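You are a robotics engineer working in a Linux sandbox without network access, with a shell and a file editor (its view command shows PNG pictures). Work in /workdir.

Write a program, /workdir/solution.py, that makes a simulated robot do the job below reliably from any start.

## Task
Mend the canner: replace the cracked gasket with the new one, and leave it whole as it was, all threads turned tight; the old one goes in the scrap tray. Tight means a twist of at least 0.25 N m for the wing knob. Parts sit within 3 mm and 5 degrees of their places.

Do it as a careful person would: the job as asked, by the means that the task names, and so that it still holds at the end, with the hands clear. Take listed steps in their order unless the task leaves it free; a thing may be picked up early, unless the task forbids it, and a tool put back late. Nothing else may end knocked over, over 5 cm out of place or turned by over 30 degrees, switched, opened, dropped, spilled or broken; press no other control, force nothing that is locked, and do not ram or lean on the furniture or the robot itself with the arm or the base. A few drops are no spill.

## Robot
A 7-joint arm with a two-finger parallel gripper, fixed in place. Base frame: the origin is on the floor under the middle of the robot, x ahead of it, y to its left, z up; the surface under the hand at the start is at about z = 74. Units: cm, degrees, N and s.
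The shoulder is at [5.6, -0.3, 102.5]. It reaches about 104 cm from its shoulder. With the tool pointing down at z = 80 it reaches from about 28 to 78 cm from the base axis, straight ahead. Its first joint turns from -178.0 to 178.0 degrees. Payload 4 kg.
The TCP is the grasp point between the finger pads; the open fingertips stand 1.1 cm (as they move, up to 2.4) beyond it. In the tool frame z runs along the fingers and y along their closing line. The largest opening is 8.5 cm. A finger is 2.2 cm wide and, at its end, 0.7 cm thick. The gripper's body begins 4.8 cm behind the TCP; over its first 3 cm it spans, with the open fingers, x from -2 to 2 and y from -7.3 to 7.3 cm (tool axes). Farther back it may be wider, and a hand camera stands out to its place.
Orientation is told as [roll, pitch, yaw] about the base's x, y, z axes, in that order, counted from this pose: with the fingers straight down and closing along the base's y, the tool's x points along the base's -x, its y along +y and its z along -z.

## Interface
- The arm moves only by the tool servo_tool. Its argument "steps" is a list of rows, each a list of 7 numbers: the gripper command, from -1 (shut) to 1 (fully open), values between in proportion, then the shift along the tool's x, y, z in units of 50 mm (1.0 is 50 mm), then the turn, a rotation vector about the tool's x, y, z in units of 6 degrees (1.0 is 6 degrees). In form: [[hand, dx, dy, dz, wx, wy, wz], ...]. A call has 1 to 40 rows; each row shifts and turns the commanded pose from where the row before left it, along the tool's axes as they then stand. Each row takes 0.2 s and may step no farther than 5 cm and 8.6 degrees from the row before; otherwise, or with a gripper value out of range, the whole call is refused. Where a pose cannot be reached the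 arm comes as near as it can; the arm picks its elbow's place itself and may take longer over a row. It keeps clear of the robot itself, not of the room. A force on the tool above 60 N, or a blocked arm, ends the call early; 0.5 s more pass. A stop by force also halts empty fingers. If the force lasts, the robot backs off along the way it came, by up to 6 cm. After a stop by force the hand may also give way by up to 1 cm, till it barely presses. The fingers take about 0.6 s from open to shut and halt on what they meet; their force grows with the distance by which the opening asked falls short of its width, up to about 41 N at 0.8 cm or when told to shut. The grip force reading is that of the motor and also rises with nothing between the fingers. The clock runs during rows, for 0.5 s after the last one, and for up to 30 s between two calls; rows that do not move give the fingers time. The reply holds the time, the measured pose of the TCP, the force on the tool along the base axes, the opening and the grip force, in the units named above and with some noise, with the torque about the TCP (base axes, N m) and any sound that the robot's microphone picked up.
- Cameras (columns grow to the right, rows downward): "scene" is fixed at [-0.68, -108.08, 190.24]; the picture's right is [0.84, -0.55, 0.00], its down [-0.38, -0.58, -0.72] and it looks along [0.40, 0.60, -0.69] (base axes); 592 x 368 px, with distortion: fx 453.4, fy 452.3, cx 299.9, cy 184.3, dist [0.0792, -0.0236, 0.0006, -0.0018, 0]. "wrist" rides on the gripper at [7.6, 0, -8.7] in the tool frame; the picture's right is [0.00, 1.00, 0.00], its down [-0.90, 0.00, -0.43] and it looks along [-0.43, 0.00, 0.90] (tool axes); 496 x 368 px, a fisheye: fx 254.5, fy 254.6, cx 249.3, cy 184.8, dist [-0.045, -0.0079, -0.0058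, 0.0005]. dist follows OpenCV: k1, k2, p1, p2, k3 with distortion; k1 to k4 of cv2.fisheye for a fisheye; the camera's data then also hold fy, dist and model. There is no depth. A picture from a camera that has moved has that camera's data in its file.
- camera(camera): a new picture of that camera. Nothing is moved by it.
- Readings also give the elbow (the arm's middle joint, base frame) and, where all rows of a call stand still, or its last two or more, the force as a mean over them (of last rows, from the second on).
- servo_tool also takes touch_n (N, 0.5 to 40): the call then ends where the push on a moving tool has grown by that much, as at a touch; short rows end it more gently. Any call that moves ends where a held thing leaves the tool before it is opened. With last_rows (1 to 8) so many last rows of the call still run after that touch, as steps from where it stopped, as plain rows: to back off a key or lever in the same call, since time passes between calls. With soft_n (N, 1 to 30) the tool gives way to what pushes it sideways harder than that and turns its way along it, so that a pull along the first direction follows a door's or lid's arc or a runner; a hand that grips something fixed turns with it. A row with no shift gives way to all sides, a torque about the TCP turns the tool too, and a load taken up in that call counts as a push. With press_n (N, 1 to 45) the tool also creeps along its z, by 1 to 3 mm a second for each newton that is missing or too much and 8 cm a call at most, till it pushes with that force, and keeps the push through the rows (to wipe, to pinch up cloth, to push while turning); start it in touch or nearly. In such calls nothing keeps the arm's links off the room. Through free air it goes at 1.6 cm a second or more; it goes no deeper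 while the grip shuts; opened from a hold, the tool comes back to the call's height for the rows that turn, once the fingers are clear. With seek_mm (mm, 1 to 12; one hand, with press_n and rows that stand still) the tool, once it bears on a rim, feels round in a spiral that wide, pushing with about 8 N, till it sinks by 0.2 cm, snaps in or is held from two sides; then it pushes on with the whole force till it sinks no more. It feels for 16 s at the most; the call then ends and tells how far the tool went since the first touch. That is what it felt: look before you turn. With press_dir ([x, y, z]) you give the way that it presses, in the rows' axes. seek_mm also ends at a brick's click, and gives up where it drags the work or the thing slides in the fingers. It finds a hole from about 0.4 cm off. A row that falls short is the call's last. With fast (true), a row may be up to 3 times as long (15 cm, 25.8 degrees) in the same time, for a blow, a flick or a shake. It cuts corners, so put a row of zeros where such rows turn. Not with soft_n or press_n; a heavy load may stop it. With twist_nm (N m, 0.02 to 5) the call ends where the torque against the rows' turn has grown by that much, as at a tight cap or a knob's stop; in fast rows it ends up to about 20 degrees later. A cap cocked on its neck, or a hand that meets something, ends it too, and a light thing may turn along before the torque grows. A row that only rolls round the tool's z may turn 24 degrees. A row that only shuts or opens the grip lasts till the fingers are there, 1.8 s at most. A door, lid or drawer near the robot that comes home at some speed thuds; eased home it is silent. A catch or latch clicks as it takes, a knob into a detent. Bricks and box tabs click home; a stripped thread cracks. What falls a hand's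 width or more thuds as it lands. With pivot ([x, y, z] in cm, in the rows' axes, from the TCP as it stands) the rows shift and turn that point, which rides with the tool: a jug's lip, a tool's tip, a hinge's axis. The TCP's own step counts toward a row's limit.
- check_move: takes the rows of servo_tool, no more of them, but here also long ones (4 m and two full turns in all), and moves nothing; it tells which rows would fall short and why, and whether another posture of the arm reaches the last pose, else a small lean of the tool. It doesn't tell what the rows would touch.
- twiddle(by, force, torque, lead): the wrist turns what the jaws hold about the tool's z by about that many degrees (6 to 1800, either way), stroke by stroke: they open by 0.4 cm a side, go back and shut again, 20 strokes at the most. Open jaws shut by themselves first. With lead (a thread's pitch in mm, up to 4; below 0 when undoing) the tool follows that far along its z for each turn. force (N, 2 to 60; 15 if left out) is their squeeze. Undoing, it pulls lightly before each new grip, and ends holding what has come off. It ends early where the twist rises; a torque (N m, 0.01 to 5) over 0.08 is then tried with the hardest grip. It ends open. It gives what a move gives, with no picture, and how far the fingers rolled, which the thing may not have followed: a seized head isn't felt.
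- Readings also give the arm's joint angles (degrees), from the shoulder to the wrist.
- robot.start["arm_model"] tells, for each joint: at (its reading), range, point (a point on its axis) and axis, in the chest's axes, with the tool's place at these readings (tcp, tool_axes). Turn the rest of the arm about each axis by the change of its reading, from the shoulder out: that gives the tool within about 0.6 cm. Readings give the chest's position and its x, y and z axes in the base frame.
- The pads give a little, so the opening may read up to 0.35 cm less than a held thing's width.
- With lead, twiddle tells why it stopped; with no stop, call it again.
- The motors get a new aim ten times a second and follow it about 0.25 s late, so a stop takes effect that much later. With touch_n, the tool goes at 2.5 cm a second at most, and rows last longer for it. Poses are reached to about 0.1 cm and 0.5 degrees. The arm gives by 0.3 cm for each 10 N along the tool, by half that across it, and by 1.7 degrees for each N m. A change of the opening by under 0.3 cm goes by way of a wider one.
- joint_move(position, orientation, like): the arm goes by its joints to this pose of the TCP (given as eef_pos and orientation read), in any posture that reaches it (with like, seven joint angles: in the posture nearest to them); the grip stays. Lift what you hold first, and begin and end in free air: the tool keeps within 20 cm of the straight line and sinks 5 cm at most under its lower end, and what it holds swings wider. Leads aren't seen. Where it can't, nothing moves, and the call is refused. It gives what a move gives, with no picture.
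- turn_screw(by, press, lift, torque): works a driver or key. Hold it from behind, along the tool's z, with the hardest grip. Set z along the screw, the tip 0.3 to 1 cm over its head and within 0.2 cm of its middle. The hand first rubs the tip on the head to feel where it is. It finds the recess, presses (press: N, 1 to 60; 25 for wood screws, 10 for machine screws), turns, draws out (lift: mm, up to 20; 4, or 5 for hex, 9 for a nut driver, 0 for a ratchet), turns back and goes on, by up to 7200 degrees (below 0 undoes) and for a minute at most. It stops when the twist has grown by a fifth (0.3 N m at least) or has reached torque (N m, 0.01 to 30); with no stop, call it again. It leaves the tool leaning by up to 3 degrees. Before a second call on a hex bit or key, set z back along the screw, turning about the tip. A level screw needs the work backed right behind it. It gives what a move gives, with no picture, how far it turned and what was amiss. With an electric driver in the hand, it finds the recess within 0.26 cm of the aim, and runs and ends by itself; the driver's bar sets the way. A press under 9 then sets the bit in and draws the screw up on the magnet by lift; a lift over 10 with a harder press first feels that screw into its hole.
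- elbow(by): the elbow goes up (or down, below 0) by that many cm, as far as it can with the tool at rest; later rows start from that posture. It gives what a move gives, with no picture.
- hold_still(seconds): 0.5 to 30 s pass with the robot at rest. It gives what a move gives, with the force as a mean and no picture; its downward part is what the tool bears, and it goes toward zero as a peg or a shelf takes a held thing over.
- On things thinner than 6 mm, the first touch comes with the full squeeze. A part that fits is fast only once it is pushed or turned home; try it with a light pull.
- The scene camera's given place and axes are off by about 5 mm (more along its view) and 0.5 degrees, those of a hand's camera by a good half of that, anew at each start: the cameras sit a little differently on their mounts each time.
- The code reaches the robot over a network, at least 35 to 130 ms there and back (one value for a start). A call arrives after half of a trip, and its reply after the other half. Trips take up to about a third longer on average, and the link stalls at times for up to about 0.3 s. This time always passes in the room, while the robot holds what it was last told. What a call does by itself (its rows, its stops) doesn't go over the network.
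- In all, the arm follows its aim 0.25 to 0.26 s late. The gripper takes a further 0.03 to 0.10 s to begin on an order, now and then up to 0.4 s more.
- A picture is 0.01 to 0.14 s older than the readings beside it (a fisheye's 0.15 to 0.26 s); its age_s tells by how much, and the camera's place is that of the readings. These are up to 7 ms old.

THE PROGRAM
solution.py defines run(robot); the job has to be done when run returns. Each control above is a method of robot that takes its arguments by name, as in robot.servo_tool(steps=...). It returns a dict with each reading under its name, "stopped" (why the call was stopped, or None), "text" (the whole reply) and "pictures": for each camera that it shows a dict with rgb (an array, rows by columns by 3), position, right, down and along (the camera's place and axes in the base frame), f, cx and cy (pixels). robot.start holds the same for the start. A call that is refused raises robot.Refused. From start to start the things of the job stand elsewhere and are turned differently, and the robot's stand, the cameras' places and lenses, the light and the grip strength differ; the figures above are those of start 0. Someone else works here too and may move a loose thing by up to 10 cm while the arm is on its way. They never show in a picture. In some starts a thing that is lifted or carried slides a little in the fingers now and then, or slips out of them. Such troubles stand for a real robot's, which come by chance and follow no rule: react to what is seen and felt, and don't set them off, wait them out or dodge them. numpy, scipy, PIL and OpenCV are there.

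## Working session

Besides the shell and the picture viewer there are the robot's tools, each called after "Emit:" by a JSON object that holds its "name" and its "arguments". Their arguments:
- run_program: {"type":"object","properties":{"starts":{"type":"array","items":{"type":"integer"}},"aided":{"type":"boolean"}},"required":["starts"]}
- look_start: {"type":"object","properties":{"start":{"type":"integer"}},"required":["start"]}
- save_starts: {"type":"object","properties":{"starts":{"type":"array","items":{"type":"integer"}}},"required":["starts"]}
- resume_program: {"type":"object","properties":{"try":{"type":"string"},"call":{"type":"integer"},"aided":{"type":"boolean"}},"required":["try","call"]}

Start 0 reads:
clock: 0.0
eef_pos: [24.09, -28.92, 112.8]
orientation: [0.0, 0.0, 0.0]
wrist_force: [0.5, 0.4, 0.9]
ft_torque: [0.03, 0.01, -0.01]
opening: 8.54
finger_force: 0.0
joint angles: [-56.8, 3.6, 1.5, 87.7, -0.1, 88.7, -121.7]
elbow: [7.06, -2.51, 144.81]
chest position: [-0.0, -0.02, 102.48]
chest axes: [[1.0, -0.0002, 0.0], [0.0002, 1.0, 0.0], [0.0, 0.0, 1.0]]
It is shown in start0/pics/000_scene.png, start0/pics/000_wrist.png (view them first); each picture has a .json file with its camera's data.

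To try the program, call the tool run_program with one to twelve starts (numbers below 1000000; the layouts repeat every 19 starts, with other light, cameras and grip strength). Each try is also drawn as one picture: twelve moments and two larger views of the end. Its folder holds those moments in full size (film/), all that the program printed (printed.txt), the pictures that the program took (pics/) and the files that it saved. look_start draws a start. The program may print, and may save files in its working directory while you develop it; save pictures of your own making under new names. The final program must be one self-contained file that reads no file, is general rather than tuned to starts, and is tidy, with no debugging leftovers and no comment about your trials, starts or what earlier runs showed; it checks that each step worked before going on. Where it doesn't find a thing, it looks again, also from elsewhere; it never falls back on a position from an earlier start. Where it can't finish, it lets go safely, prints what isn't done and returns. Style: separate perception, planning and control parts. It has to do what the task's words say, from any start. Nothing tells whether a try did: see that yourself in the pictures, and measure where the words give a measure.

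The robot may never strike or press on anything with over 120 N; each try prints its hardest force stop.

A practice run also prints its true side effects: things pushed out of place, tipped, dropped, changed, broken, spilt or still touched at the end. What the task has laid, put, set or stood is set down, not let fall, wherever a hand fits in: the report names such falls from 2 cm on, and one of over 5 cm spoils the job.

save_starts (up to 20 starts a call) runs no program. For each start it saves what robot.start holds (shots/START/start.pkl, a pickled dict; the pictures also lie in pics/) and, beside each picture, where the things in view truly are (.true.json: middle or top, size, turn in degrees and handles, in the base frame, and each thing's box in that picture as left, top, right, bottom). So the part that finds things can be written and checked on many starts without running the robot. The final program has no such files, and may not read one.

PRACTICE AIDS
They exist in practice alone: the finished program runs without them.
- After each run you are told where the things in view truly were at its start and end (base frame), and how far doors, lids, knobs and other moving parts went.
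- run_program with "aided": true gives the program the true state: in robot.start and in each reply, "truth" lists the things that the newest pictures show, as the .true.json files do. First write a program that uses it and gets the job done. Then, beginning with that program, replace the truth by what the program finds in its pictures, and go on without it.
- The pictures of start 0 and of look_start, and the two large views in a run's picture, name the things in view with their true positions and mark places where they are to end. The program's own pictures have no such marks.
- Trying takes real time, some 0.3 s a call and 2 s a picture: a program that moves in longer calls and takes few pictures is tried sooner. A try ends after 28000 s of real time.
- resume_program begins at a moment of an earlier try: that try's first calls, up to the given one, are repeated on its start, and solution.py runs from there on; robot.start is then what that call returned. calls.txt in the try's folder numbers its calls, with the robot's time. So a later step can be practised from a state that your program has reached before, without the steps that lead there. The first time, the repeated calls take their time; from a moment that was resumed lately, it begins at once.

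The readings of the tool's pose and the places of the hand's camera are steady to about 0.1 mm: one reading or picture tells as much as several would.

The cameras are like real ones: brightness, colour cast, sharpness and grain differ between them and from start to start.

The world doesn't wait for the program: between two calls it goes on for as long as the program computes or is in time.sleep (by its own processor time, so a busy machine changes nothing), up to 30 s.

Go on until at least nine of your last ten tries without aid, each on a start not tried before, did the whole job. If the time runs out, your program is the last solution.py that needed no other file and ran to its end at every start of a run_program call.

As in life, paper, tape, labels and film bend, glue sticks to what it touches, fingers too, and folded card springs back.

```bash
cd /workdir; ls -laR . | head -50; cat start0/pics/*.json; nproc; free -g; python3 -c "import cv2, scipy, numpy; print(cv2.__version__, scipy.__version__, numpy.__version__)"; pip list 2>/dev/null
```

```text
.:
total 16
drwxr-xr-x  4 agent agent 4096 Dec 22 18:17 .
drwxr-xr-x 22 root  root  4096 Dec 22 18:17 ..
drwxr-xr-x  2 agent agent 4096 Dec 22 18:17 pics
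drwxr-xr-x  3 agent agent 4096 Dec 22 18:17 start0

./pics:
total 8
drwxr-xr-x 2 agent agent 4096 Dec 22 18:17 .
drwxr-xr-x 4 agent agent 4096 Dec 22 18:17 ..

./start0:
total 12
drwxr-xr-x 3 agent agent 4096 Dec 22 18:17 .
drwxr-xr-x 4 agent agent 4096 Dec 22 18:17 ..
drwxr-xr-x 2 agent agent 4096 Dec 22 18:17 pics

./start0/pics:
total 596
drwxr-xr-x 2 agent agent   4096 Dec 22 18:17 .
drwxr-xr-x 3 agent agent   4096 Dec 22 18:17 ..
-rw-r--r-- 1 agent agent    275 Jan  1  1970 000_scene.json
-rw-r--r-- 1 agent agent 347187 Jan  1  1970 000_scene.png
-rw-r--r-- 1 agent agent    272 Jan  1  1970 000_wrist.json
-rw-r--r-- 1 agent agent 242816 Jan  1  1970 000_wrist.png
{"position": [-0.68, -108.08, 190.24], "right": [0.836, -0.5487, 0.0], "down": [-0.3787, -0.5771, -0.7236], "along": [0.397, 0.6049, -0.6902], "f": 453.4, "cx": 299.9, "cy": 184.3, "fy": 452.3, "dist": [0.0792, -0.0236, 0.0006, -0.0018, 0], "model": "radial", "age_s": 0.097}{"position": [16.43, -28.8, 121.31], "right": [-0.0006, 1.0, -0.0009], "down": [0.9022, 0.0009, 0.4313], "along": [0.4313, -0.0005, -0.9022], "f": 254.5, "cx": 249.3, "cy": 184.8, "fy": 254.6, "dist": [-0.045, -0.0079, -0.0058, 0.0005], "model": "fisheye", "age_s": 0.182}2
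               total        used        free      shared  buff/cache   available
Mem:               3           0           3           0           0           3
Swap:              0           0           0
4.12.0 1.16.1 2.3.5
```

View /workdir/start0/pics/000_scene.png

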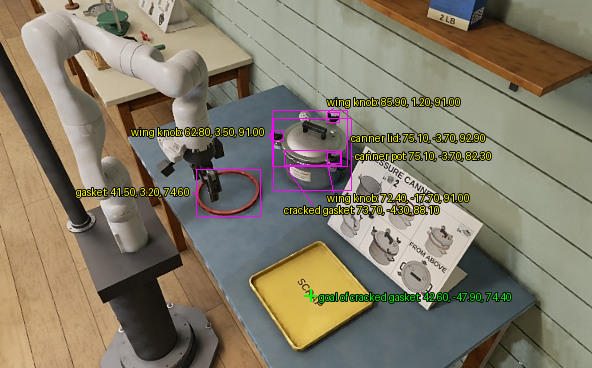

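View /workdir/start0/pics/000_wrist.png

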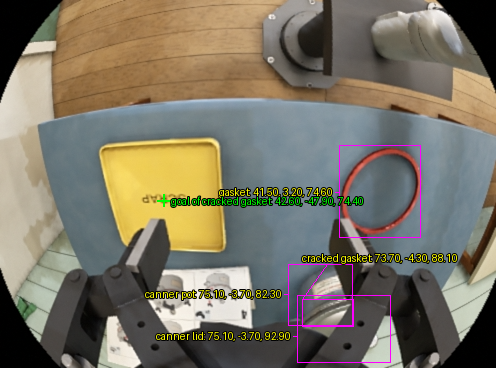

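Emit:
{"name": "save_starts", "arguments": {"starts": [0,1,2,3,4,5,6,7,8,9,10,11,12,13,14,15,16,17,18]}}

```text
shots/0: start.pkl, pics/000_scene.true.json, pics/000_wrist.true.json
shots/1: start.pkl, pics/000_scene.true.json, pics/000_wrist.true.json
shots/2: start.pkl, pics/000_scene.true.json, pics/000_wrist.true.json
shots/3: start.pkl, pics/000_scene.true.json, pics/000_wrist.true.json
shots/4: start.pkl, pics/000_scene.true.json, pics/000_wrist.true.json
shots/5: start.pkl, pics/000_scene.true.json, pics/000_wrist.true.json
shots/6: start.pkl, pics/000_scene.true.json, pics/000_wrist.true.json
shots/7: start.pkl, pics/000_scene.true.json, pics/000_wrist.true.json
shots/8: start.pkl, pics/000_scene.true.json, pics/000_wrist.true.json
shots/9: start.pkl, pics/000_scene.true.json, pics/000_wrist.true.json
shots/10: start.pkl, pics/000_scene.true.json, pics/000_wrist.true.json
shots/11: start.pkl, pics/000_scene.true.json, pics/000_wrist.true.json
shots/12: start.pkl, pics/000_scene.true.json, pics/000_wrist.true.json
shots/13: start.pkl, pics/000_scene.true.json, pics/000_wrist.true.json
shots/14: start.pkl, pics/000_scene.true.json, pics/000_wrist.true.json
shots/15: start.pkl, pics/000_scene.true.json, pics/000_wrist.true.json
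shots/16: start.pkl, pics/000_scene.true.json, pics/000_wrist.true.json
shots/17: start.pkl, pics/000_scene.true.json, pics/000_wrist.true.json
shots/18: start.pkl, pics/000_scene.true.json, pics/000_wrist.true.json
```

```bash
cd /workdir; ls -R shots | head -30; ls pics | head; cat shots/0/*.true.json shots/0/pics/*.true.json; python3 -c "
import pickle
d=pickle.load(open('shots/0/start.pkl','rb'))
for k,v in d.items():
    if k!='pictures': print(k,':',v)
for k,v in d['pictures'].items():
    print(k,{a:b for a,b in v.items() if a!='rgb'})
"
```

```text
shots:
0
1
10
11
12
13
14
15
16
17
18
2
3
4
5
6
7
8
9

shots/0:
pics
start.pkl

shots/0/pics:
000_scene.json
000_scene.png
000_scene.true.json
000_wrist.json
{"time_s": 0.0, "things": [{"name": "canner pot", "centre": [75.1, -3.7, 82.3], "size": [28.8, 26.6, 16.6], "yaw": -66.0, "tilt": 0, "foot_top_z": [74.0, 90.6], "box": [273, 118, 351, 190]}, {"name": "gasket", "centre": [41.5, 3.2, 74.6], "size": [22.6, 22.6, 1.2], "yaw": -163.0, "tilt": 0, "foot_top_z": [74.0, 75.2], "box": [196, 169, 260, 216]}, {"name": "canner lid", "centre": [75.1, -3.7, 92.9], "size": [26.2, 26.7, 8.5], "yaw": -66.0, "tilt": 0, "foot_top_z": [88.7, 97.2], "box": [272, 110, 347, 166]}, {"name": "wing knob", "centre": [85.9, 1.2, 91.0], "size": [5.0, 2.4, 2.8], "yaw": -66.0, "tilt": 0, "foot_top_z": [89.6, 92.4], "box": [327, 112, 339, 122]}, {"name": "wing knob", "centre": [62.8, 3.5, 91.0], "size": [5.0, 2.4, 2.8], "yaw": -66.0, "tilt": 0, "foot_top_z": [89.6, 92.4], "box": [271, 130, 283, 140]}, {"name": "wing knob", "centre": [72.4, -17.7, 91.0], "size": [5.0, 2.4, 2.8], "yaw": -66.0, "tilt": 0, "foot_top_z": [89.6, 92.4], "box": [327, 152, 340, 163]}, {"name": "cracked gasket", "centre": [73.7, -4.3, 88.1], "size": [22.6, 22.6, 1.2], "yaw":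 -66.0, "tilt": 0, "foot_top_z": [87.5, 88.7], "box": [284, 150, 341, 165]}, {"name": "canner scrap", "top": [42.6, -47.9, 74.4], "size": [26.2, 26.2], "yaw": -90.0}]}{"time_s": 0.0, "things": [{"name": "canner pot", "centre": [75.1, -3.7, 82.3], "size": [28.8, 26.6, 16.6], "yaw": -66.0, "tilt": 0, "foot_top_z": [74.0, 90.6], "box": [288, 264, 352, 325]}, {"name": "gasket", "centre": [41.5, 3.2, 74.6], "size": [22.6, 22.6, 1.2], "yaw": -163.0, "tilt": 0, "foot_top_z": [74.0, 75.2], "box": [339, 145, 420, 237]}, {"name": "canner lid", "centre": [75.1, -3.7, 92.9], "size": [26.2, 26.7, 8.5], "yaw": -66.0, "tilt": 0, "foot_top_z": [88.7, 97.2], "box": [297, 295, 390, 362]}, {"name": "wing knob", "centre": [85.9, 1.2, 91.0], "size": [5.0, 2.4, 2.8], "yaw": -66.0, "tilt": 0, "foot_top_z": [89.6, 92.4]}, {"name": "wing knob", "centre": [62.8, 3.5, 91.0], "size": [5.0, 2.4, 2.8], "yaw": -66.0, "tilt": 0, "foot_top_z": [89.6, 92.4]}, {"name": "wing knob", "centre": [72.4, -17.7, 91.0], "size": [5.0, 2.4, 2.8], "yaw": -66.0, "tilt": 0, "foot_top_z": [89.6, 92.4]}, {"name": "cracked gasket", "centre": [73.7, -4.3, 88.1], "size": [22.6, 22.6, 1.2], "yaw": -66.0, "tilt": 0, "foot_top_z": [87.5, 88.7], "box": [302, 299, 353, 326]}, {"name": "canner scrap", "top": [42.6, -47.9, 74.4], "size": [26.2, 26.2], "yaw": -90.0}]}stopped : None
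text : clock: 0.0
eef_pos: [24.09, -28.92, 112.8]
orientation: [0.0, 0.0, 0.0]
wrist_force: [0.5, 0.4, 0.9]
ft_torque: [0.03, 0.01, -0.01]
opening: 8.54
finger_force: 0.0
joint angles: [-56.8, 3.6, 1.5, 87.7, -0.1, 88.7, -121.7]
elbow: [7.06, -2.51, 144.81]
chest position: [-0.0, -0.02, 102.48]
chest axes: [[1.0, -0.0002, 0.0], [0.0002, 1.0, 0.0], [0.0, 0.0, 1.0]]
clock : 0.0
eef_pos : [24.09, -28.92, 112.8]
orientation : [0.0, 0.0, 0.0]
wrist_force : [0.5, 0.4, 0.9]
ft_torque : [0.03, 0.01, -0.01]
opening : 8.54
finger_force : 0.0
joint angles : [-56.8, 3.6, 1.5, 87.7, -0.1, 88.7, -121.7]
elbow : [7.06, -2.51, 144.81]
chest position : [-0.0, -0.02, 102.48]
chest axes : [[1.0, -0.0002, 0.0], [0.0002, 1.0, 0.0], [0.0, 0.0, 1.0]]
arm_model : {'at': [-56.79, 3.59, 1.53, 87.73, -0.1, 88.69, -121.69], 'range': [[-175.0, 175.0], [-126.0, 126.0], [-175.0, 175.0], [2.0, 145.0], [-175.0, 175.0], [-117.0, 117.0], [-175.0, 175.0]], 'point': [[6.0, 0.0, -12.84], [5.55, -0.29, 0.0], [5.74, -1.75, 21.0], [7.0, -2.52, 41.99], [18.49, -19.91, 41.51], [24.07, -28.92, 41.27], [24.08, -28.9, 24.52]], 'axis': [[0.0, 0.0, 1.0], [0.8367, 0.5477, 0.0], [-0.0343, 0.0525, -0.998], [0.851, 0.5252, -0.0017], [-0.5251, 0.8508, 0.0231], [0.851, 0.5252, 0.0001], [0.0, -0.0002, 1.0]], 'slides': [False, False, False, False, False, False, False], 'tcp': [24.08, -28.9, 10.32], 'tool_axes': [[-1.0, 0.0002, 0.0], [0.0002, 1.0, 0.0002], [0.0, 0.0002, -1.0]]}
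scene {'position': array([  -0.68, -108.08,  190.24]), 'right': array([ 0.836 , -0.5487,  0.    ]), 'down': array([-0.3787, -0.5771, -0.7236]), 'along': array([ 0.397 ,  0.6049, -0.6902]), 'f': 453.4, 'cx': 299.9, 'cy': 184.3, 'fy': 452.3, 'dist': array([ 0.0792, -0.0236,  0.0006, -0.0018,  0.    ]), 'model': 'radial', 'age_s': 0.097}
wrist {'position': array([ 16.43, -28.8 , 121.31]), 'right': array([-6.e-04,  1.e+00, -9.e-04]), 'down': array([9.022e-01, 9.000e-04, 4.313e-01]), 'along': array([ 4.313e-01, -5.000e-04, -9.022e-01]), 'f': 254.5, 'cx': 249.3, 'cy': 184.8, 'fy': 254.6, 'dist': array([-0.045 , -0.0079, -0.0058,  0.0005]), 'model': 'fisheye', 'age_s': 0.182}cat: 'shots/0/*.true.json': No such file or directory
```

```bash
cd /workdir; mkdir -p tmp; cat > tmp/mont.py <<'E'
import pickle, numpy as np, cv2, json
ims=[]
for s in range(19):
    d=pickle.load(open(f'shots/{s}/start.pkl','rb'))
    im=d['pictures']['scene']['rgb'][:,:,::-1].copy()
    cv2.putText(im,str(s),(5,25),0,0.8,(0,0,255),2)
    ims.append(im)
    t=json.load(open(f'shots/{s}/pics/000_scene.true.json'))
    print(s,d['eef_pos'],d['orientation'],d['chest position'],d['arm_model']['point'][1],np.round(d['pictures']['scene']['position']), d['pictures']['scene']['rgb'].shape, d['pictures']['wrist']['rgb'].shape)
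    for th in t['things']:
        print('   ',th['name'],th.get('centre',th.get('top')),th['size'],th['yaw'],th.get('foot_top_z'))
ims.append(ims[0]*0)
for k in range(0,20,6):
    sub=ims[k:k+6]
    while len(sub)<6: sub.append(ims[0]*0)
    sub=[cv2.resize(i,(592,368)) for i in sub]
    cv2.imwrite(f'tmp/m{k//6}.png',np.vstack([np.hstack(sub[:3]),np.hstack(sub[3:])]))
E
python3 tmp/mont.py
```

```text
0 [24.09, -28.92, 112.8] [0.0, 0.0, 0.0] [-0.0, -0.02, 102.48] [5.55, -0.29, 0.0] [  -1. -108.  190.] (368, 592, 3) (368, 496, 3)
    canner pot [75.1, -3.7, 82.3] [28.8, 26.6, 16.6] -66.0 [74.0, 90.6]
    gasket [41.5, 3.2, 74.6] [22.6, 22.6, 1.2] -163.0 [74.0, 75.2]
    canner lid [75.1, -3.7, 92.9] [26.2, 26.7, 8.5] -66.0 [88.7, 97.2]
    wing knob [85.9, 1.2, 91.0] [5.0, 2.4, 2.8] -66.0 [89.6, 92.4]
    wing knob [62.8, 3.5, 91.0] [5.0, 2.4, 2.8] -66.0 [89.6, 92.4]
    wing knob [72.4, -17.7, 91.0] [5.0, 2.4, 2.8] -66.0 [89.6, 92.4]
    cracked gasket [73.7, -4.3, 88.1] [22.6, 22.6, 1.2] -66.0 [87.5, 88.7]
    canner scrap [42.6, -47.9, 74.4] [26.2, 26.2] -90.0 None
1 [37.08, -6.21, 115.6] [0.0, 0.0, 0.0] [0.0, 0.01, 102.5] [5.56, 0.31, 0.0] [ 13. -34. 193.] (368, 592, 3) (368, 496, 3)
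    canner pot [72.4, -10.1, 82.3] [28.8, 26.6, 16.6] -85.0 [74.0, 90.6]
    gasket [41.1, 3.5, 74.6] [22.6, 22.6, 1.2] -108.0 [74.0, 75.2]
    canner lid [72.5, -10.0, 92.9] [26.2, 26.7, 8.5] -85.0 [88.7, 97.2]
    wing knob [84.3, -9.0, 91.0] [5.0, 2.4, 2.8] -85.0 [89.6, 92.4]
    wing knob [63.2, 0.8, 91.0] [5.0, 2.4, 2.8] -85.0 [89.6, 92.4]
    wing knob [65.3, -22.4, 91.0] [5.0, 2.4, 2.8] -85.0 [89.6, 92.4]
    cracked gasket [70.9, -10.2, 88.1] [22.6, 22.6, 1.2] -85.0 [87.5, 88.7]
    canner scrap [40.9, -54.2, 74.4] [26.2, 26.2] -87.0 None
2 [37.38, -27.96, 119.02] [0.0, 0.0, 0.0] [0.0, -0.01, 102.46] [5.68, -0.43, 0.0] [  8. -99. 122.] (368, 592, 3) (368, 496, 3)
    canner pot [70.8, 17.1, 82.3] [28.8, 26.6, 16.6] -95.0 [74.0, 90.6]
    gasket [40.8, 4.2, 74.6] [22.6, 22.6, 1.2] -174.0 [74.0, 75.2]
    canner lid [70.9, 17.1, 92.9] [26.2, 26.7, 8.5] -95.0 [88.7, 97.2]
    wing knob [82.7, 16.1, 91.0] [5.0, 2.4, 2.8] -95.0 [89.6, 92.4]
    wing knob [63.6, 29.3, 91.0] [5.0, 2.4, 2.8] -95.0 [89.6, 92.4]
    wing knob [61.7, 6.2, 91.0] [5.0, 2.4, 2.8] -95.0 [89.6, 92.4]
    cracked gasket [69.3, 17.2, 88.1] [22.6, 22.6, 1.2] -95.0 [87.5, 88.7]
    canner scrap [39.6, -43.3, 74.4] [26.2, 26.2] -88.0 None
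3 [36.45, 9.43, 119.27] [0.0, -0.1, -0.1] [-0.01, -0.01, 102.46] [6.46, 0.28, 0.0] [  6. -80. 177.] (368, 592, 3) (368, 496, 3)
    canner pot [73.6, -0.1, 82.3] [28.8, 26.6, 16.6] -38.0 [74.0, 90.6]
    gasket [38.9, 17.0, 74.6] [22.6, 22.6, 1.2] -97.0 [74.0, 75.2]
    canner lid [73.6, -0.1, 92.9] [26.2, 26.7, 8.5] -38.0 [88.7, 97.2]
    wing knob [81.0, 9.2, 91.0] [5.0, 2.4, 2.8] -38.0 [89.6, 92.4]
    wing knob [59.4, 0.7, 91.0] [5.0, 2.4, 2.8] -38.0 [89.6, 92.4]
    wing knob [77.6, -13.8, 91.0] [5.0, 2.4, 2.8] -38.0 [89.6, 92.4]
    cracked gasket [72.7, -1.3, 88.1] [22.6, 22.6, 1.2] -38.0 [87.5, 88.7]
    canner scrap [39.6, -51.9, 74.4] [26.2, 26.2] -97.0 None
4 [43.2, -15.77, 112.8] [0.0, 0.0, 0.0] [0.01, 0.01, 102.48] [5.99, -0.54, 0.0] [ 13. -85. 164.] (368, 592, 3) (368, 496, 3)
    canner pot [73.5, 13.4, 82.3] [28.8, 26.6, 16.6] -52.0 [74.0, 90.6]
    gasket [39.9, 34.8, 74.6] [22.6, 22.6, 1.2] 95.0 [74.0, 75.2]
    canner lid [73.5, 13.4, 92.9] [26.2, 26.7, 8.5] -52.0 [88.7, 97.2]
    wing knob [82.9, 20.7, 91.0] [5.0, 2.4, 2.8] -52.0 [89.6, 92.4]
    wing knob [59.9, 17.4, 91.0] [5.0, 2.4, 2.8] -52.0 [89.6, 92.4]
    wing knob [74.3, -0.8, 91.0] [5.0, 2.4, 2.8] -52.0 [89.6, 92.4]
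    cracked gasket [72.3, 12.4, 88.1] [22.6, 22.6, 1.2] -52.0 [87.5, 88.7]
    canner scrap [41.4, -38.8, 74.4] [26.2, 26.2] -86.0 None
    scrap tray [41.4, -38.8, 75.1] [27.0, 27.0, 2.2] -86.0 [74.0, 76.2]
5 [34.83, 14.23, 121.4] [0.0, 0.0, 0.0] [-0.0, 0.0, 102.47] [6.23, -0.48, 0.0] [ -10. -112.  197.] (368, 592, 3) (368, 496, 3)
    canner pot [64.1, 2.0, 82.3] [28.8, 26.6, 16.6] -87.0 [74.0, 90.6]
    gasket [36.5, 12.2, 74.6] [22.6, 22.6, 1.2] -88.0 [74.0, 75.2]
    canner lid [64.2, 2.0, 92.9] [26.2, 26.7, 8.5] -87.0 [88.7, 97.2]
    wing knob [76.0, 2.5, 91.0] [5.0, 2.4, 2.8] -87.0 [89.6, 92.4]
    wing knob [55.4, 13.2, 91.0] [5.0, 2.4, 2.8] -87.0 [89.6, 92.4]
    wing knob [56.5, -10.0, 91.0] [5.0, 2.4, 2.8] -87.0 [89.6, 92.4]
    cracked gasket [62.6, 1.9, 88.1] [22.6, 22.6, 1.2] -87.0 [87.5, 88.7]
    canner scrap [42.7, -54.1, 74.4] [26.2, 26.2] -113.0 None
6 [37.11, -26.28, 112.82] [0.0, 0.0, 0.0] [-0.0, 0.01, 102.48] [5.8, -0.5, 0.0] [  9. -10. 222.] (368, 592, 3) (368, 496, 3)
    canner pot [72.5, 12.9, 82.3] [28.8, 26.6, 16.6] -102.0 [74.0, 90.6]
    gasket [40.6, 12.7, 74.6] [22.6, 22.6, 1.2] -180.0 [74.0, 75.2]
    canner lid [72.5, 12.9, 92.9] [26.2, 26.7, 8.5] -102.0 [88.7, 97.2]
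    wing knob [84.1, 10.3, 91.0] [5.0, 2.4, 2.8] -102.0 [89.6, 92.4]
    wing knob [67.0, 26.0, 91.0] [5.0, 2.4, 2.8] -102.0 [89.6, 92.4]
    wing knob [62.0, 3.3, 91.0] [5.0, 2.4, 2.8] -102.0 [89.6, 92.4]
    cracked gasket [71.0, 13.2, 88.1] [22.6, 22.6, 1.2] -102.0 [87.5, 88.7]
    canner scrap [41.5, -34.6, 74.4] [26.2, 26.2] -88.0 None
    scrap tray [41.5, -34.6, 75.1] [27.0, 27.0, 2.2] -88.0 [74.0, 76.2]
7 [36.59, 27.84, 117.61] [0.0, 0.0, 0.0] [-0.01, 0.0, 102.48] [6.36, -0.4, 0.0] [   2. -108.  195.] (368, 592, 3) (368, 496, 3)
    canner pot [75.7, -0.7, 82.3] [28.8, 26.6, 16.6] -78.0 [74.0, 90.6]
    gasket [39.8, 18.6, 74.6] [22.6, 22.6, 1.2] 141.0 [74.0, 75.2]
    canner lid [75.8, -0.7, 92.9] [26.2, 26.7, 8.5] -78.0 [88.7, 97.2]
    wing knob [87.3, 1.8, 91.0] [5.0, 2.4, 2.8] -78.0 [89.6, 92.4]
    wing knob [65.2, 8.9, 91.0] [5.0, 2.4, 2.8] -78.0 [89.6, 92.4]
    wing knob [70.2, -13.8, 91.0] [5.0, 2.4, 2.8] -78.0 [89.6, 92.4]
    cracked gasket [74.3, -1.1, 88.1] [22.6, 22.6, 1.2] -78.0 [87.5, 88.7]
    canner scrap [49.2, -48.2, 74.4] [26.2, 26.2] -85.0 None
8 [43.46, 4.47, 115.24] [0.0, -0.1, -0.1] [-0.01, -0.01, 102.48] [6.42, 0.34, 0.0] [  5. -50. 155.] (368, 592, 3) (368, 496, 3)
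    canner pot [70.5, -3.0, 82.3] [28.8, 26.6, 16.6] -110.0 [74.0, 90.6]
    gasket [37.5, 12.1, 74.6] [22.6, 22.6, 1.2] 176.0 [74.0, 75.2]
    canner lid [70.6, -3.0, 92.9] [26.2, 26.7, 8.5] -110.0 [88.7, 97.2]
    wing knob [81.7, -7.1, 91.0] [5.0, 2.4, 2.8] -110.0 [89.6, 92.4]
    wing knob [66.9, 10.8, 91.0] [5.0, 2.4, 2.8] -110.0 [89.6, 92.4]
    wing knob [58.8, -11.0, 91.0] [5.0, 2.4, 2.8] -110.0 [89.6, 92.4]
    cracked gasket [69.1, -2.4, 88.1] [22.6, 22.6, 1.2] -110.0 [87.5, 88.7]
    canner scrap [38.5, -51.5, 74.4] [26.2, 26.2] -91.0 None
9 [37.6, 1.86, 121.57] [0.0, -0.1, -0.1] [-0.01, 0.02, 102.48] [6.48, 0.23, 0.0] [ 17. -29. 196.] (368, 592, 3) (368, 496, 3)
    canner pot [74.4, 1.9, 82.3] [28.8, 26.6, 16.6] -91.0 [74.0, 90.6]
    gasket [42.4, 13.5, 74.6] [22.6, 22.6, 1.2] -117.0 [74.0, 75.2]
    canner lid [74.4, 1.9, 92.9] [26.2, 26.7, 8.5] -91.0 [88.7, 97.2]
    wing knob [86.3, 1.7, 91.0] [5.0, 2.4, 2.8] -91.0 [89.6, 92.4]
    wing knob [66.4, 13.6, 91.0] [5.0, 2.4, 2.8] -91.0 [89.6, 92.4]
    wing knob [66.0, -9.6, 91.0] [5.0, 2.4, 2.8] -91.0 [89.6, 92.4]
    cracked gasket [72.9, 1.9, 88.1] [22.6, 22.6, 1.2] -91.0 [87.5, 88.7]
    canner scrap [49.0, -46.4, 74.4] [26.2, 26.2] -97.0 None
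10 [36.54, 9.11, 120.84] [0.1, -0.1, -0.1] [-0.01, 0.0, 102.48] [6.46, 0.28, 0.0] [ -3. -87. 208.] (368, 592, 3) (368, 496, 3)
    canner pot [70.2, -1.8, 82.3] [28.8, 26.6, 16.6] -60.0 [74.0, 90.6]
    gasket [41.2, 33.1, 74.6] [22.6, 22.6, 1.2] -163.0 [74.0, 75.2]
    canner lid [70.2, -1.7, 92.9] [26.2, 26.7, 8.5] -60.0 [88.7, 97.2]
    wing knob [80.5, 4.2, 91.0] [5.0, 2.4, 2.8] -60.0 [89.6, 92.4]
    wing knob [57.3, 4.2, 91.0] [5.0, 2.4, 2.8] -60.0 [89.6, 92.4]
    wing knob [68.9, -15.9, 91.0] [5.0, 2.4, 2.8] -60.0 [89.6, 92.4]
    cracked gasket [68.9, -2.5, 88.1] [22.6, 22.6, 1.2] -60.0 [87.5, 88.7]
    canner scrap [40.6, -41.0, 74.4] [26.2, 26.2] -97.0 None
11 [27.03, -26.16, 120.07] [0.0, 0.0, 0.0] [-0.0, -0.01, 102.47] [5.76, -0.48, 0.0] [-16.  95. 171.] (368, 592, 3) (368, 496, 3)
    canner pot [71.1, -1.3, 82.3] [28.8, 26.6, 16.6] -92.0 [74.0, 90.6]
    gasket [39.2, 25.1, 74.6] [22.6, 22.6, 1.2] 52.0 [74.0, 75.2]
    canner lid [71.1, -1.3, 92.9] [26.2, 26.7, 8.5] -92.0 [88.7, 97.2]
    wing knob [83.0, -1.7, 91.0] [5.0, 2.4, 2.8] -92.0 [89.6, 92.4]
    wing knob [63.3, 10.6, 91.0] [5.0, 2.4, 2.8] -92.0 [89.6, 92.4]
    wing knob [62.5, -12.6, 91.0] [5.0, 2.4, 2.8] -92.0 [89.6, 92.4]
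    cracked gasket [69.6, -1.2, 88.1] [22.6, 22.6, 1.2] -92.0 [87.5, 88.7]
    canner scrap [47.3, -43.0, 74.4] [26.2, 26.2] -111.0 None
12 [39.54, 23.52, 118.17] [0.0, 0.0, 0.0] [-0.0, 0.02, 102.48] [6.24, -0.48, 0.0] [-21. -70. 154.] (368, 592, 3) (368, 496, 3)
    canner pot [69.3, 3.5, 82.3] [28.8, 26.6, 16.6] -85.0 [74.0, 90.6]
    gasket [38.3, 7.3, 74.6] [22.6, 22.6, 1.2] -72.0 [74.0, 75.2]
    canner lid [69.3, 3.5, 92.9] [26.2, 26.7, 8.5] -85.0 [88.7, 97.2]
    wing knob [81.1, 4.6, 91.0] [5.0, 2.4, 2.8] -85.0 [89.6, 92.4]
    wing knob [60.0, 14.3, 91.0] [5.0, 2.4, 2.8] -85.0 [89.6, 92.4]
    wing knob [62.2, -8.8, 91.0] [5.0, 2.4, 2.8] -85.0 [89.6, 92.4]
    cracked gasket [67.8, 3.4, 88.1] [22.6, 22.6, 1.2] -85.0 [87.5, 88.7]
    canner scrap [41.0, -46.2, 74.4] [26.2, 26.2] -108.0 None
13 [20.09, -31.79, 112.81] [0.0, 0.0, 0.0] [0.01, 0.01, 102.49] [5.51, -0.22, 0.0] [ 25. -94. 180.] (368, 592, 3) (368, 496, 3)
    canner pot [68.6, -20.7, 82.3] [28.8, 26.6, 16.6] -95.0 [74.0, 90.6]
    gasket [38.2, -11.2, 74.6] [22.6, 22.6, 1.2] -73.0 [74.0, 75.2]
    canner lid [68.6, -20.7, 92.9] [26.2, 26.7, 8.5] -95.0 [88.7, 97.2]
    wing knob [80.4, -21.8, 91.0] [5.0, 2.4, 2.8] -95.0 [89.6, 92.4]
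    wing knob [61.4, -8.5, 91.0] [5.0, 2.4, 2.8] -95.0 [89.6, 92.4]
    wing knob [59.4, -31.6, 91.0] [5.0, 2.4, 2.8] -95.0 [89.6, 92.4]
    cracked gasket [67.1, -20.6, 88.1] [22.6, 22.6, 1.2] -95.0 [87.5, 88.7]
    canner scrap [44.5, -61.7, 74.4] [26.2, 26.2] -104.0 None
14 [42.68, 15.94, 118.56] [0.0, 0.0, 0.0] [0.01, -0.01, 102.48] [6.02, -0.54, 0.0] [  5. -90. 199.] (368, 592, 3) (368, 496, 3)
    canner pot [73.0, -1.6, 82.3] [28.8, 26.6, 16.6] -74.0 [74.0, 90.6]
    gasket [41.1, 8.4, 74.6] [22.6, 22.6, 1.2] -91.0 [74.0, 75.2]
    canner lid [73.1, -1.6, 92.9] [26.2, 26.7, 8.5] -74.0 [88.7, 97.2]
    wing knob [84.5, 1.6, 91.0] [5.0, 2.4, 2.8] -74.0 [89.6, 92.4]
    wing knob [62.0, 7.4, 91.0] [5.0, 2.4, 2.8] -74.0 [89.6, 92.4]
    wing knob [68.3, -15.0, 91.0] [5.0, 2.4, 2.8] -74.0 [89.6, 92.4]
    cracked gasket [71.6, -2.0, 88.1] [22.6, 22.6, 1.2] -74.0 [87.5, 88.7]
    canner scrap [44.9, -41.3, 74.4] [26.2, 26.2] -86.0 None
15 [33.43, 17.27, 117.29] [0.0, 0.0, 0.0] [0.0, 0.01, 102.47] [6.2, -0.5, 0.0] [  -9. -105.  127.] (368, 592, 3) (368, 496, 3)
    canner pot [73.5, -13.5, 82.3] [28.8, 26.6, 16.6] -113.0 [74.0, 90.6]
    gasket [40.5, -1.3, 74.6] [22.6, 22.6, 1.2] 103.0 [74.0, 75.2]
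    canner lid [73.5, -13.5, 92.9] [26.2, 26.7, 8.5] -113.0 [88.7, 97.2]
    wing knob [84.4, -18.2, 91.0] [5.0, 2.4, 2.8] -113.0 [89.6, 92.4]
    wing knob [70.5, 0.4, 91.0] [5.0, 2.4, 2.8] -113.0 [89.6, 92.4]
    wing knob [61.3, -20.9, 91.0] [5.0, 2.4, 2.8] -113.0 [89.6, 92.4]
    cracked gasket [72.1, -12.9, 88.1] [22.6, 22.6, 1.2] -113.0 [87.5, 88.7]
    canner scrap [40.3, -50.3, 74.4] [26.2, 26.2] -82.0 None
16 [38.54, 25.05, 114.93] [0.0, 0.0, 0.0] [-0.0, 0.0, 102.47] [6.31, -0.44, 0.0] [ 16. -22. 191.] (368, 592, 3) (368, 496, 3)
    canner pot [74.0, -5.8, 82.3] [28.8, 26.6, 16.6] -42.0 [74.0, 90.6]
    gasket [38.6, -12.9, 74.6] [22.6, 22.6, 1.2] 79.0 [74.0, 75.2]
    canner lid [74.0, -5.8, 92.9] [26.2, 26.7, 8.5] -42.0 [88.7, 97.2]
    wing knob [81.9, 3.0, 91.0] [5.0, 2.4, 2.8] -42.0 [89.6, 92.4]
    wing knob [59.8, -4.1, 91.0] [5.0, 2.4, 2.8] -42.0 [89.6, 92.4]
    wing knob [77.1, -19.7, 91.0] [5.0, 2.4, 2.8] -42.0 [89.6, 92.4]
    cracked gasket [72.9, -7.0, 88.1] [22.6, 22.6, 1.2] -42.0 [87.5, 88.7]
    canner scrap [38.3, -44.0, 74.4] [26.2, 26.2] -85.0 None
17 [37.59, -2.44, 112.77] [0.0, -0.1, -0.1] [0.01, 0.01, 102.5] [6.53, 0.11, 0.0] [ 11. -67. 183.] (368, 592, 3) (368, 496, 3)
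    canner pot [70.9, -1.2, 82.3] [28.8, 26.6, 16.6] -80.0 [74.0, 90.6]
    gasket [40.6, 10.1, 74.6] [22.6, 22.6, 1.2] 97.0 [74.0, 75.2]
    canner lid [70.9, -1.2, 92.9] [26.2, 26.7, 8.5] -80.0 [88.7, 97.2]
    wing knob [82.6, 0.8, 91.0] [5.0, 2.4, 2.8] -80.0 [89.6, 92.4]
    wing knob [60.8, 8.8, 91.0] [5.0, 2.4, 2.8] -80.0 [89.6, 92.4]
    wing knob [64.8, -14.1, 91.0] [5.0, 2.4, 2.8] -80.0 [89.6, 92.4]
    cracked gasket [69.4, -1.5, 88.1] [22.6, 22.6, 1.2] -80.0 [87.5, 88.7]
    canner scrap [52.8, -49.2, 74.4] [26.2, 26.2] -73.0 None
18 [37.22, -5.72, 116.47] [0.0, -0.1, 0.0] [0.01, 0.0, 102.47] [5.56, 0.3, 0.0] [ -4. -82. 156.] (368, 592, 3) (368, 496, 3)
    canner pot [74.4, 3.2, 82.3] [28.8, 26.6, 16.6] -113.0 [74.0, 90.6]
    gasket [41.6, 15.4, 74.6] [22.6, 22.6, 1.2] -172.0 [74.0, 75.2]
    canner lid [74.5, 3.2, 92.9] [26.2, 26.7, 8.5] -113.0 [88.7, 97.2]
    wing knob [85.4, -1.4, 91.0] [5.0, 2.4, 2.8] -113.0 [89.6, 92.4]
    wing knob [71.4, 17.1, 91.0] [5.0, 2.4, 2.8] -113.0 [89.6, 92.4]
    wing knob [62.4, -4.3, 91.0] [5.0, 2.4, 2.8] -113.0 [89.6, 92.4]
    cracked gasket [73.0, 3.8, 88.1] [22.6, 22.6, 1.2] -113.0 [87.5, 88.7]
    canner scrap [43.6, -34.2, 74.4] [26.2, 26.2] -90.0 None
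```

View /workdir/tmp/m0.png

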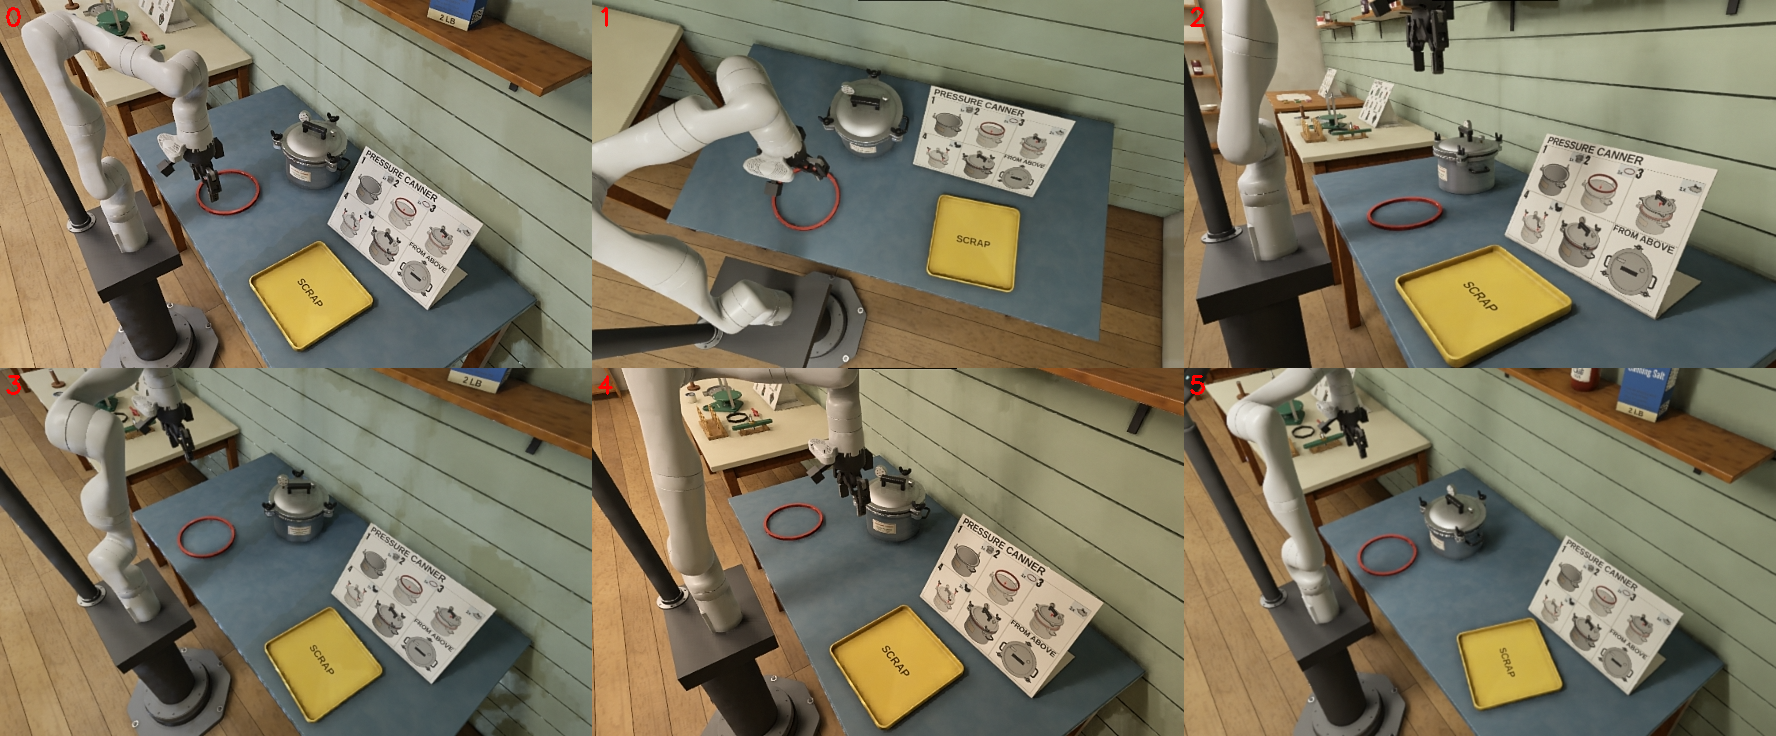

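View /workdir/tmp/m1.png

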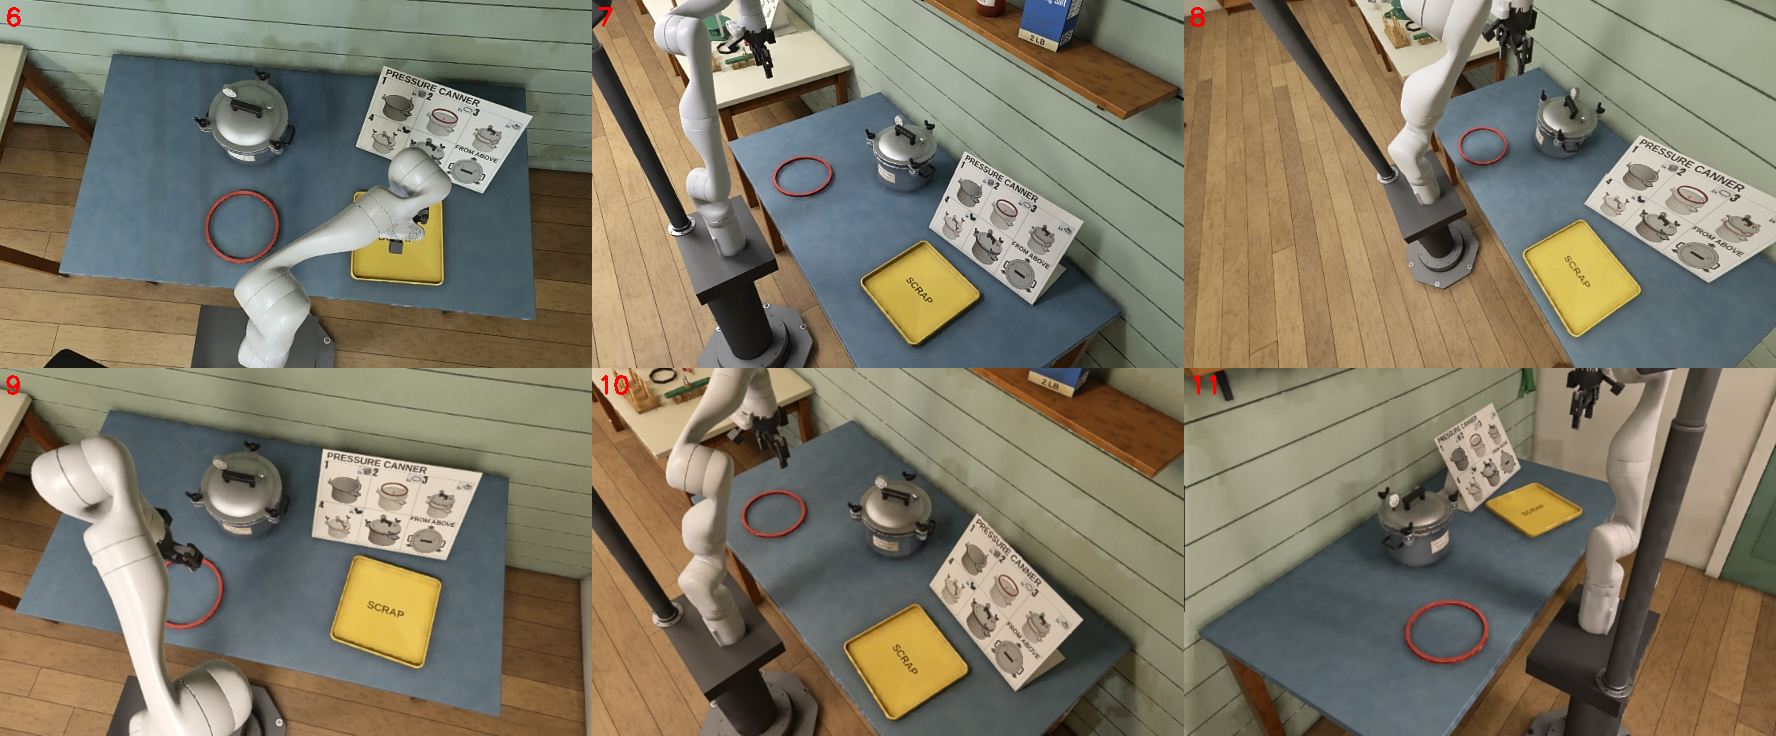

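View /workdir/tmp/m2.png

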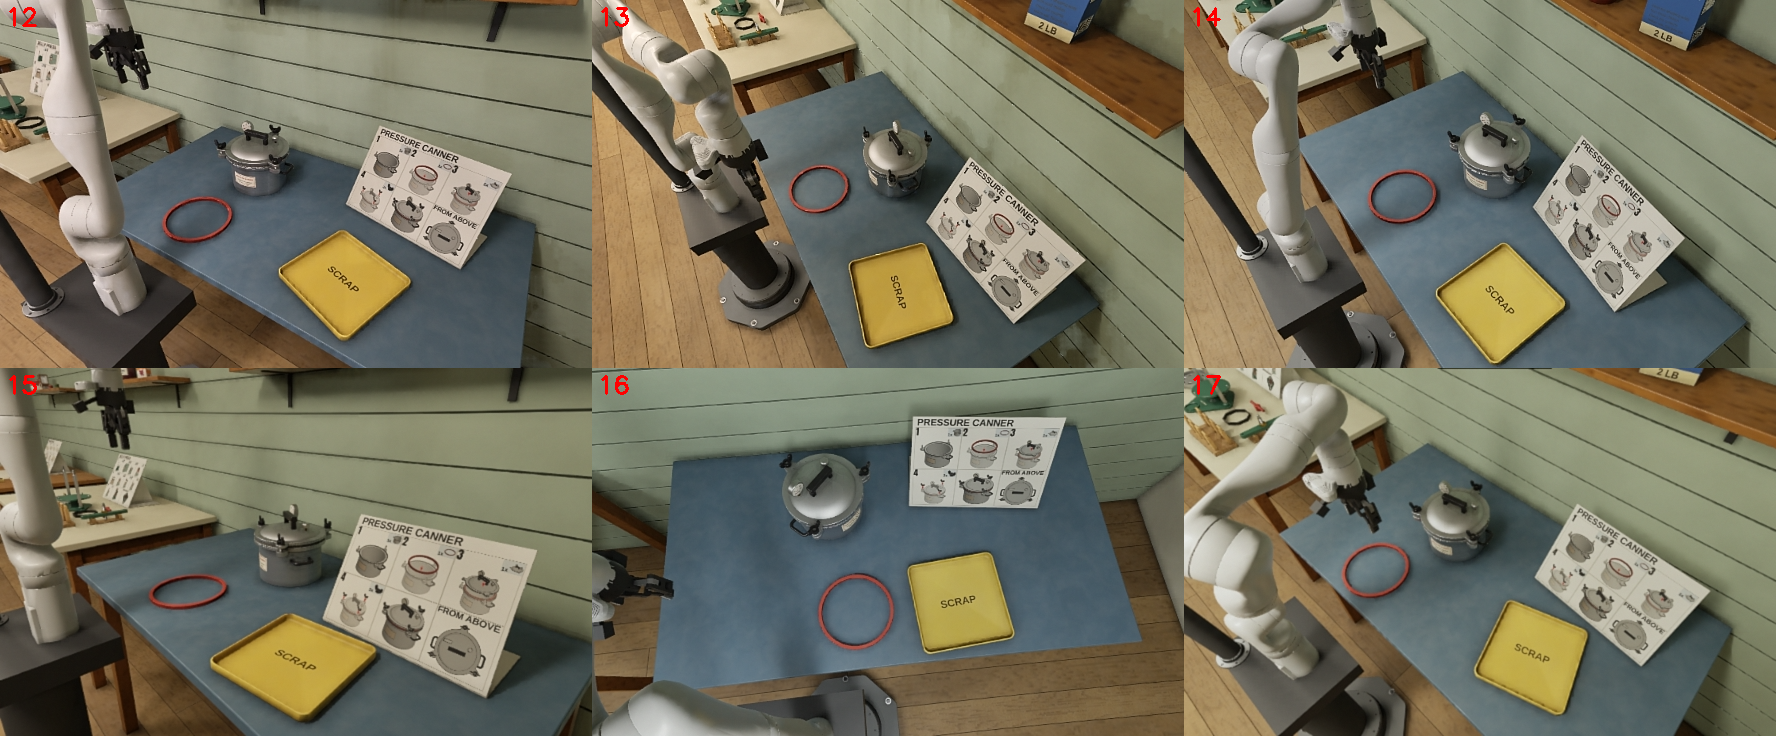

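```bash
cd /workdir; cat > tmp/base.py <<'E'
import numpy as np, cv2, pickle, os, time
from scipy.spatial.transform import Rotation as Rot
R0 = np.diag([-1.0, 1.0, -1.0])
def rot_of(ori): return Rot.from_euler('xyz', ori, degrees=True).as_matrix() @ R0
def ori_of(R): return Rot.from_matrix(R @ R0.T).as_euler('xyz', degrees=True)
def rz(a): return Rot.from_euler('z', a, degrees=True).as_matrix()
def ry(a): return Rot.from_euler('y', a, degrees=True).as_matrix()
def rx(a): return Rot.from_euler('x', a, degrees=True).as_matrix()
class Arm:
    def __init__(s, robot):
        s.r = robot; s.last = robot.start; s.grip = 1.0; s.n = 0
    @property
    def p(s): return np.array(s.last['eef_pos'], float)
    @property
    def R(s): return rot_of(s.last['orientation'])
    def rows(s, poses, grip, step=4.0, turn=8.0):
        p, R = s.p, s.R; out = []
        for p1, R1 in poses:
            p1 = np.asarray(p1, float)
            rv = Rot.from_matrix(R.T @ R1).as_rotvec()
            n = max(1, int(np.ceil(max(np.linalg.norm(p1 - p) / step, np.degrees(np.linalg.norm(rv)) / turn))))
            dp = (p1 - p) / n; dR = Rot.from_rotvec(rv / n).as_matrix()
            for i in range(n):
                out.append([grip, *(R.T @ dp / 5), *(np.degrees(rv / n) / 6)])
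                R = R @ dR
            p = p1
        return [[float(x) for x in r] for r in out]
    def go(s, p, R=None, grip=None, step=4.0, turn=8.0, **kw):
        if grip is not None: s.grip = grip
        if R is None: R = s.R
        return s.path([(p, R)], step, turn, **kw)
    def path(s, poses, step=4.0, turn=8.0, **kw):
        rows = s.rows(poses, s.grip, step, turn)
        for i in range(0, len(rows), 40):
            s.last = s.r.servo_tool(steps=rows[i:i + 40], **kw)
            if s.last['stopped']: break
        return s.last
    def hand(s, g, n=1):
        s.grip = g
        s.last = s.r.servo_tool(steps=[[g, 0, 0, 0, 0, 0, 0]] * n)
        return s.last
    def look(s, cam='wrist', name=None):
        r = s.r.camera(camera=cam)
        if name: pickle.dump(r, open(name + '.pkl', 'wb'))
        return r
def truth(r, name):
    t = r['truth']
    if isinstance(t, dict): t = t['things']
    return [x for x in t if x['name'] == name]
E
cat tmp/base.py > solution.py; cat >> solution.py <<'E'
def run(robot):
    print(os.getcwd(), os.listdir('.'))
    print(robot.start['truth'])
    print([m for m in dir(robot) if not m.startswith('_')])
    a = Arm(robot)
    c = np.array(truth(robot.start, 'cracked gasket')[0]['centre'])
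    r = a.go([45, -20, 112], rz(0) @ R0); print(r['text'], r.keys(), r['pictures'].keys())
    r = a.go([58, -42, 100], ry(-25) @ R0); print(r['text'])
    r = a.look(name='card'); print(r['text'], r.keys())
    r = a.go([50, -20, 115], ry(-10) @ R0); print(r['text'])
    r = a.go([c[0] - 10, c[1], 112], ry(0) @ R0); print(r['text'])
    a.look(name='top1')
    r = a.go([c[0] - 10, c[1], 104], ry(-10) @ R0); print(r['text'])
    a.look(name='top2')
    r = a.go([c[0] - 20, c[1], 104], ry(-30) @ R0); print(r['text'])
    r = a.go([c[0] - 19, c[1], 90], ry(-40) @ R0); print(r['text'])
    a.look(name='side')
    r = a.go([c[0] - 15, c[1]+7, 96], ry(-10) @ R0); print(r['text'])
    a.look(name='knob')
    print(robot.check_move(steps=[[1,-5,0,0,0,0,0]]))
E
```

```text
(no output)
```

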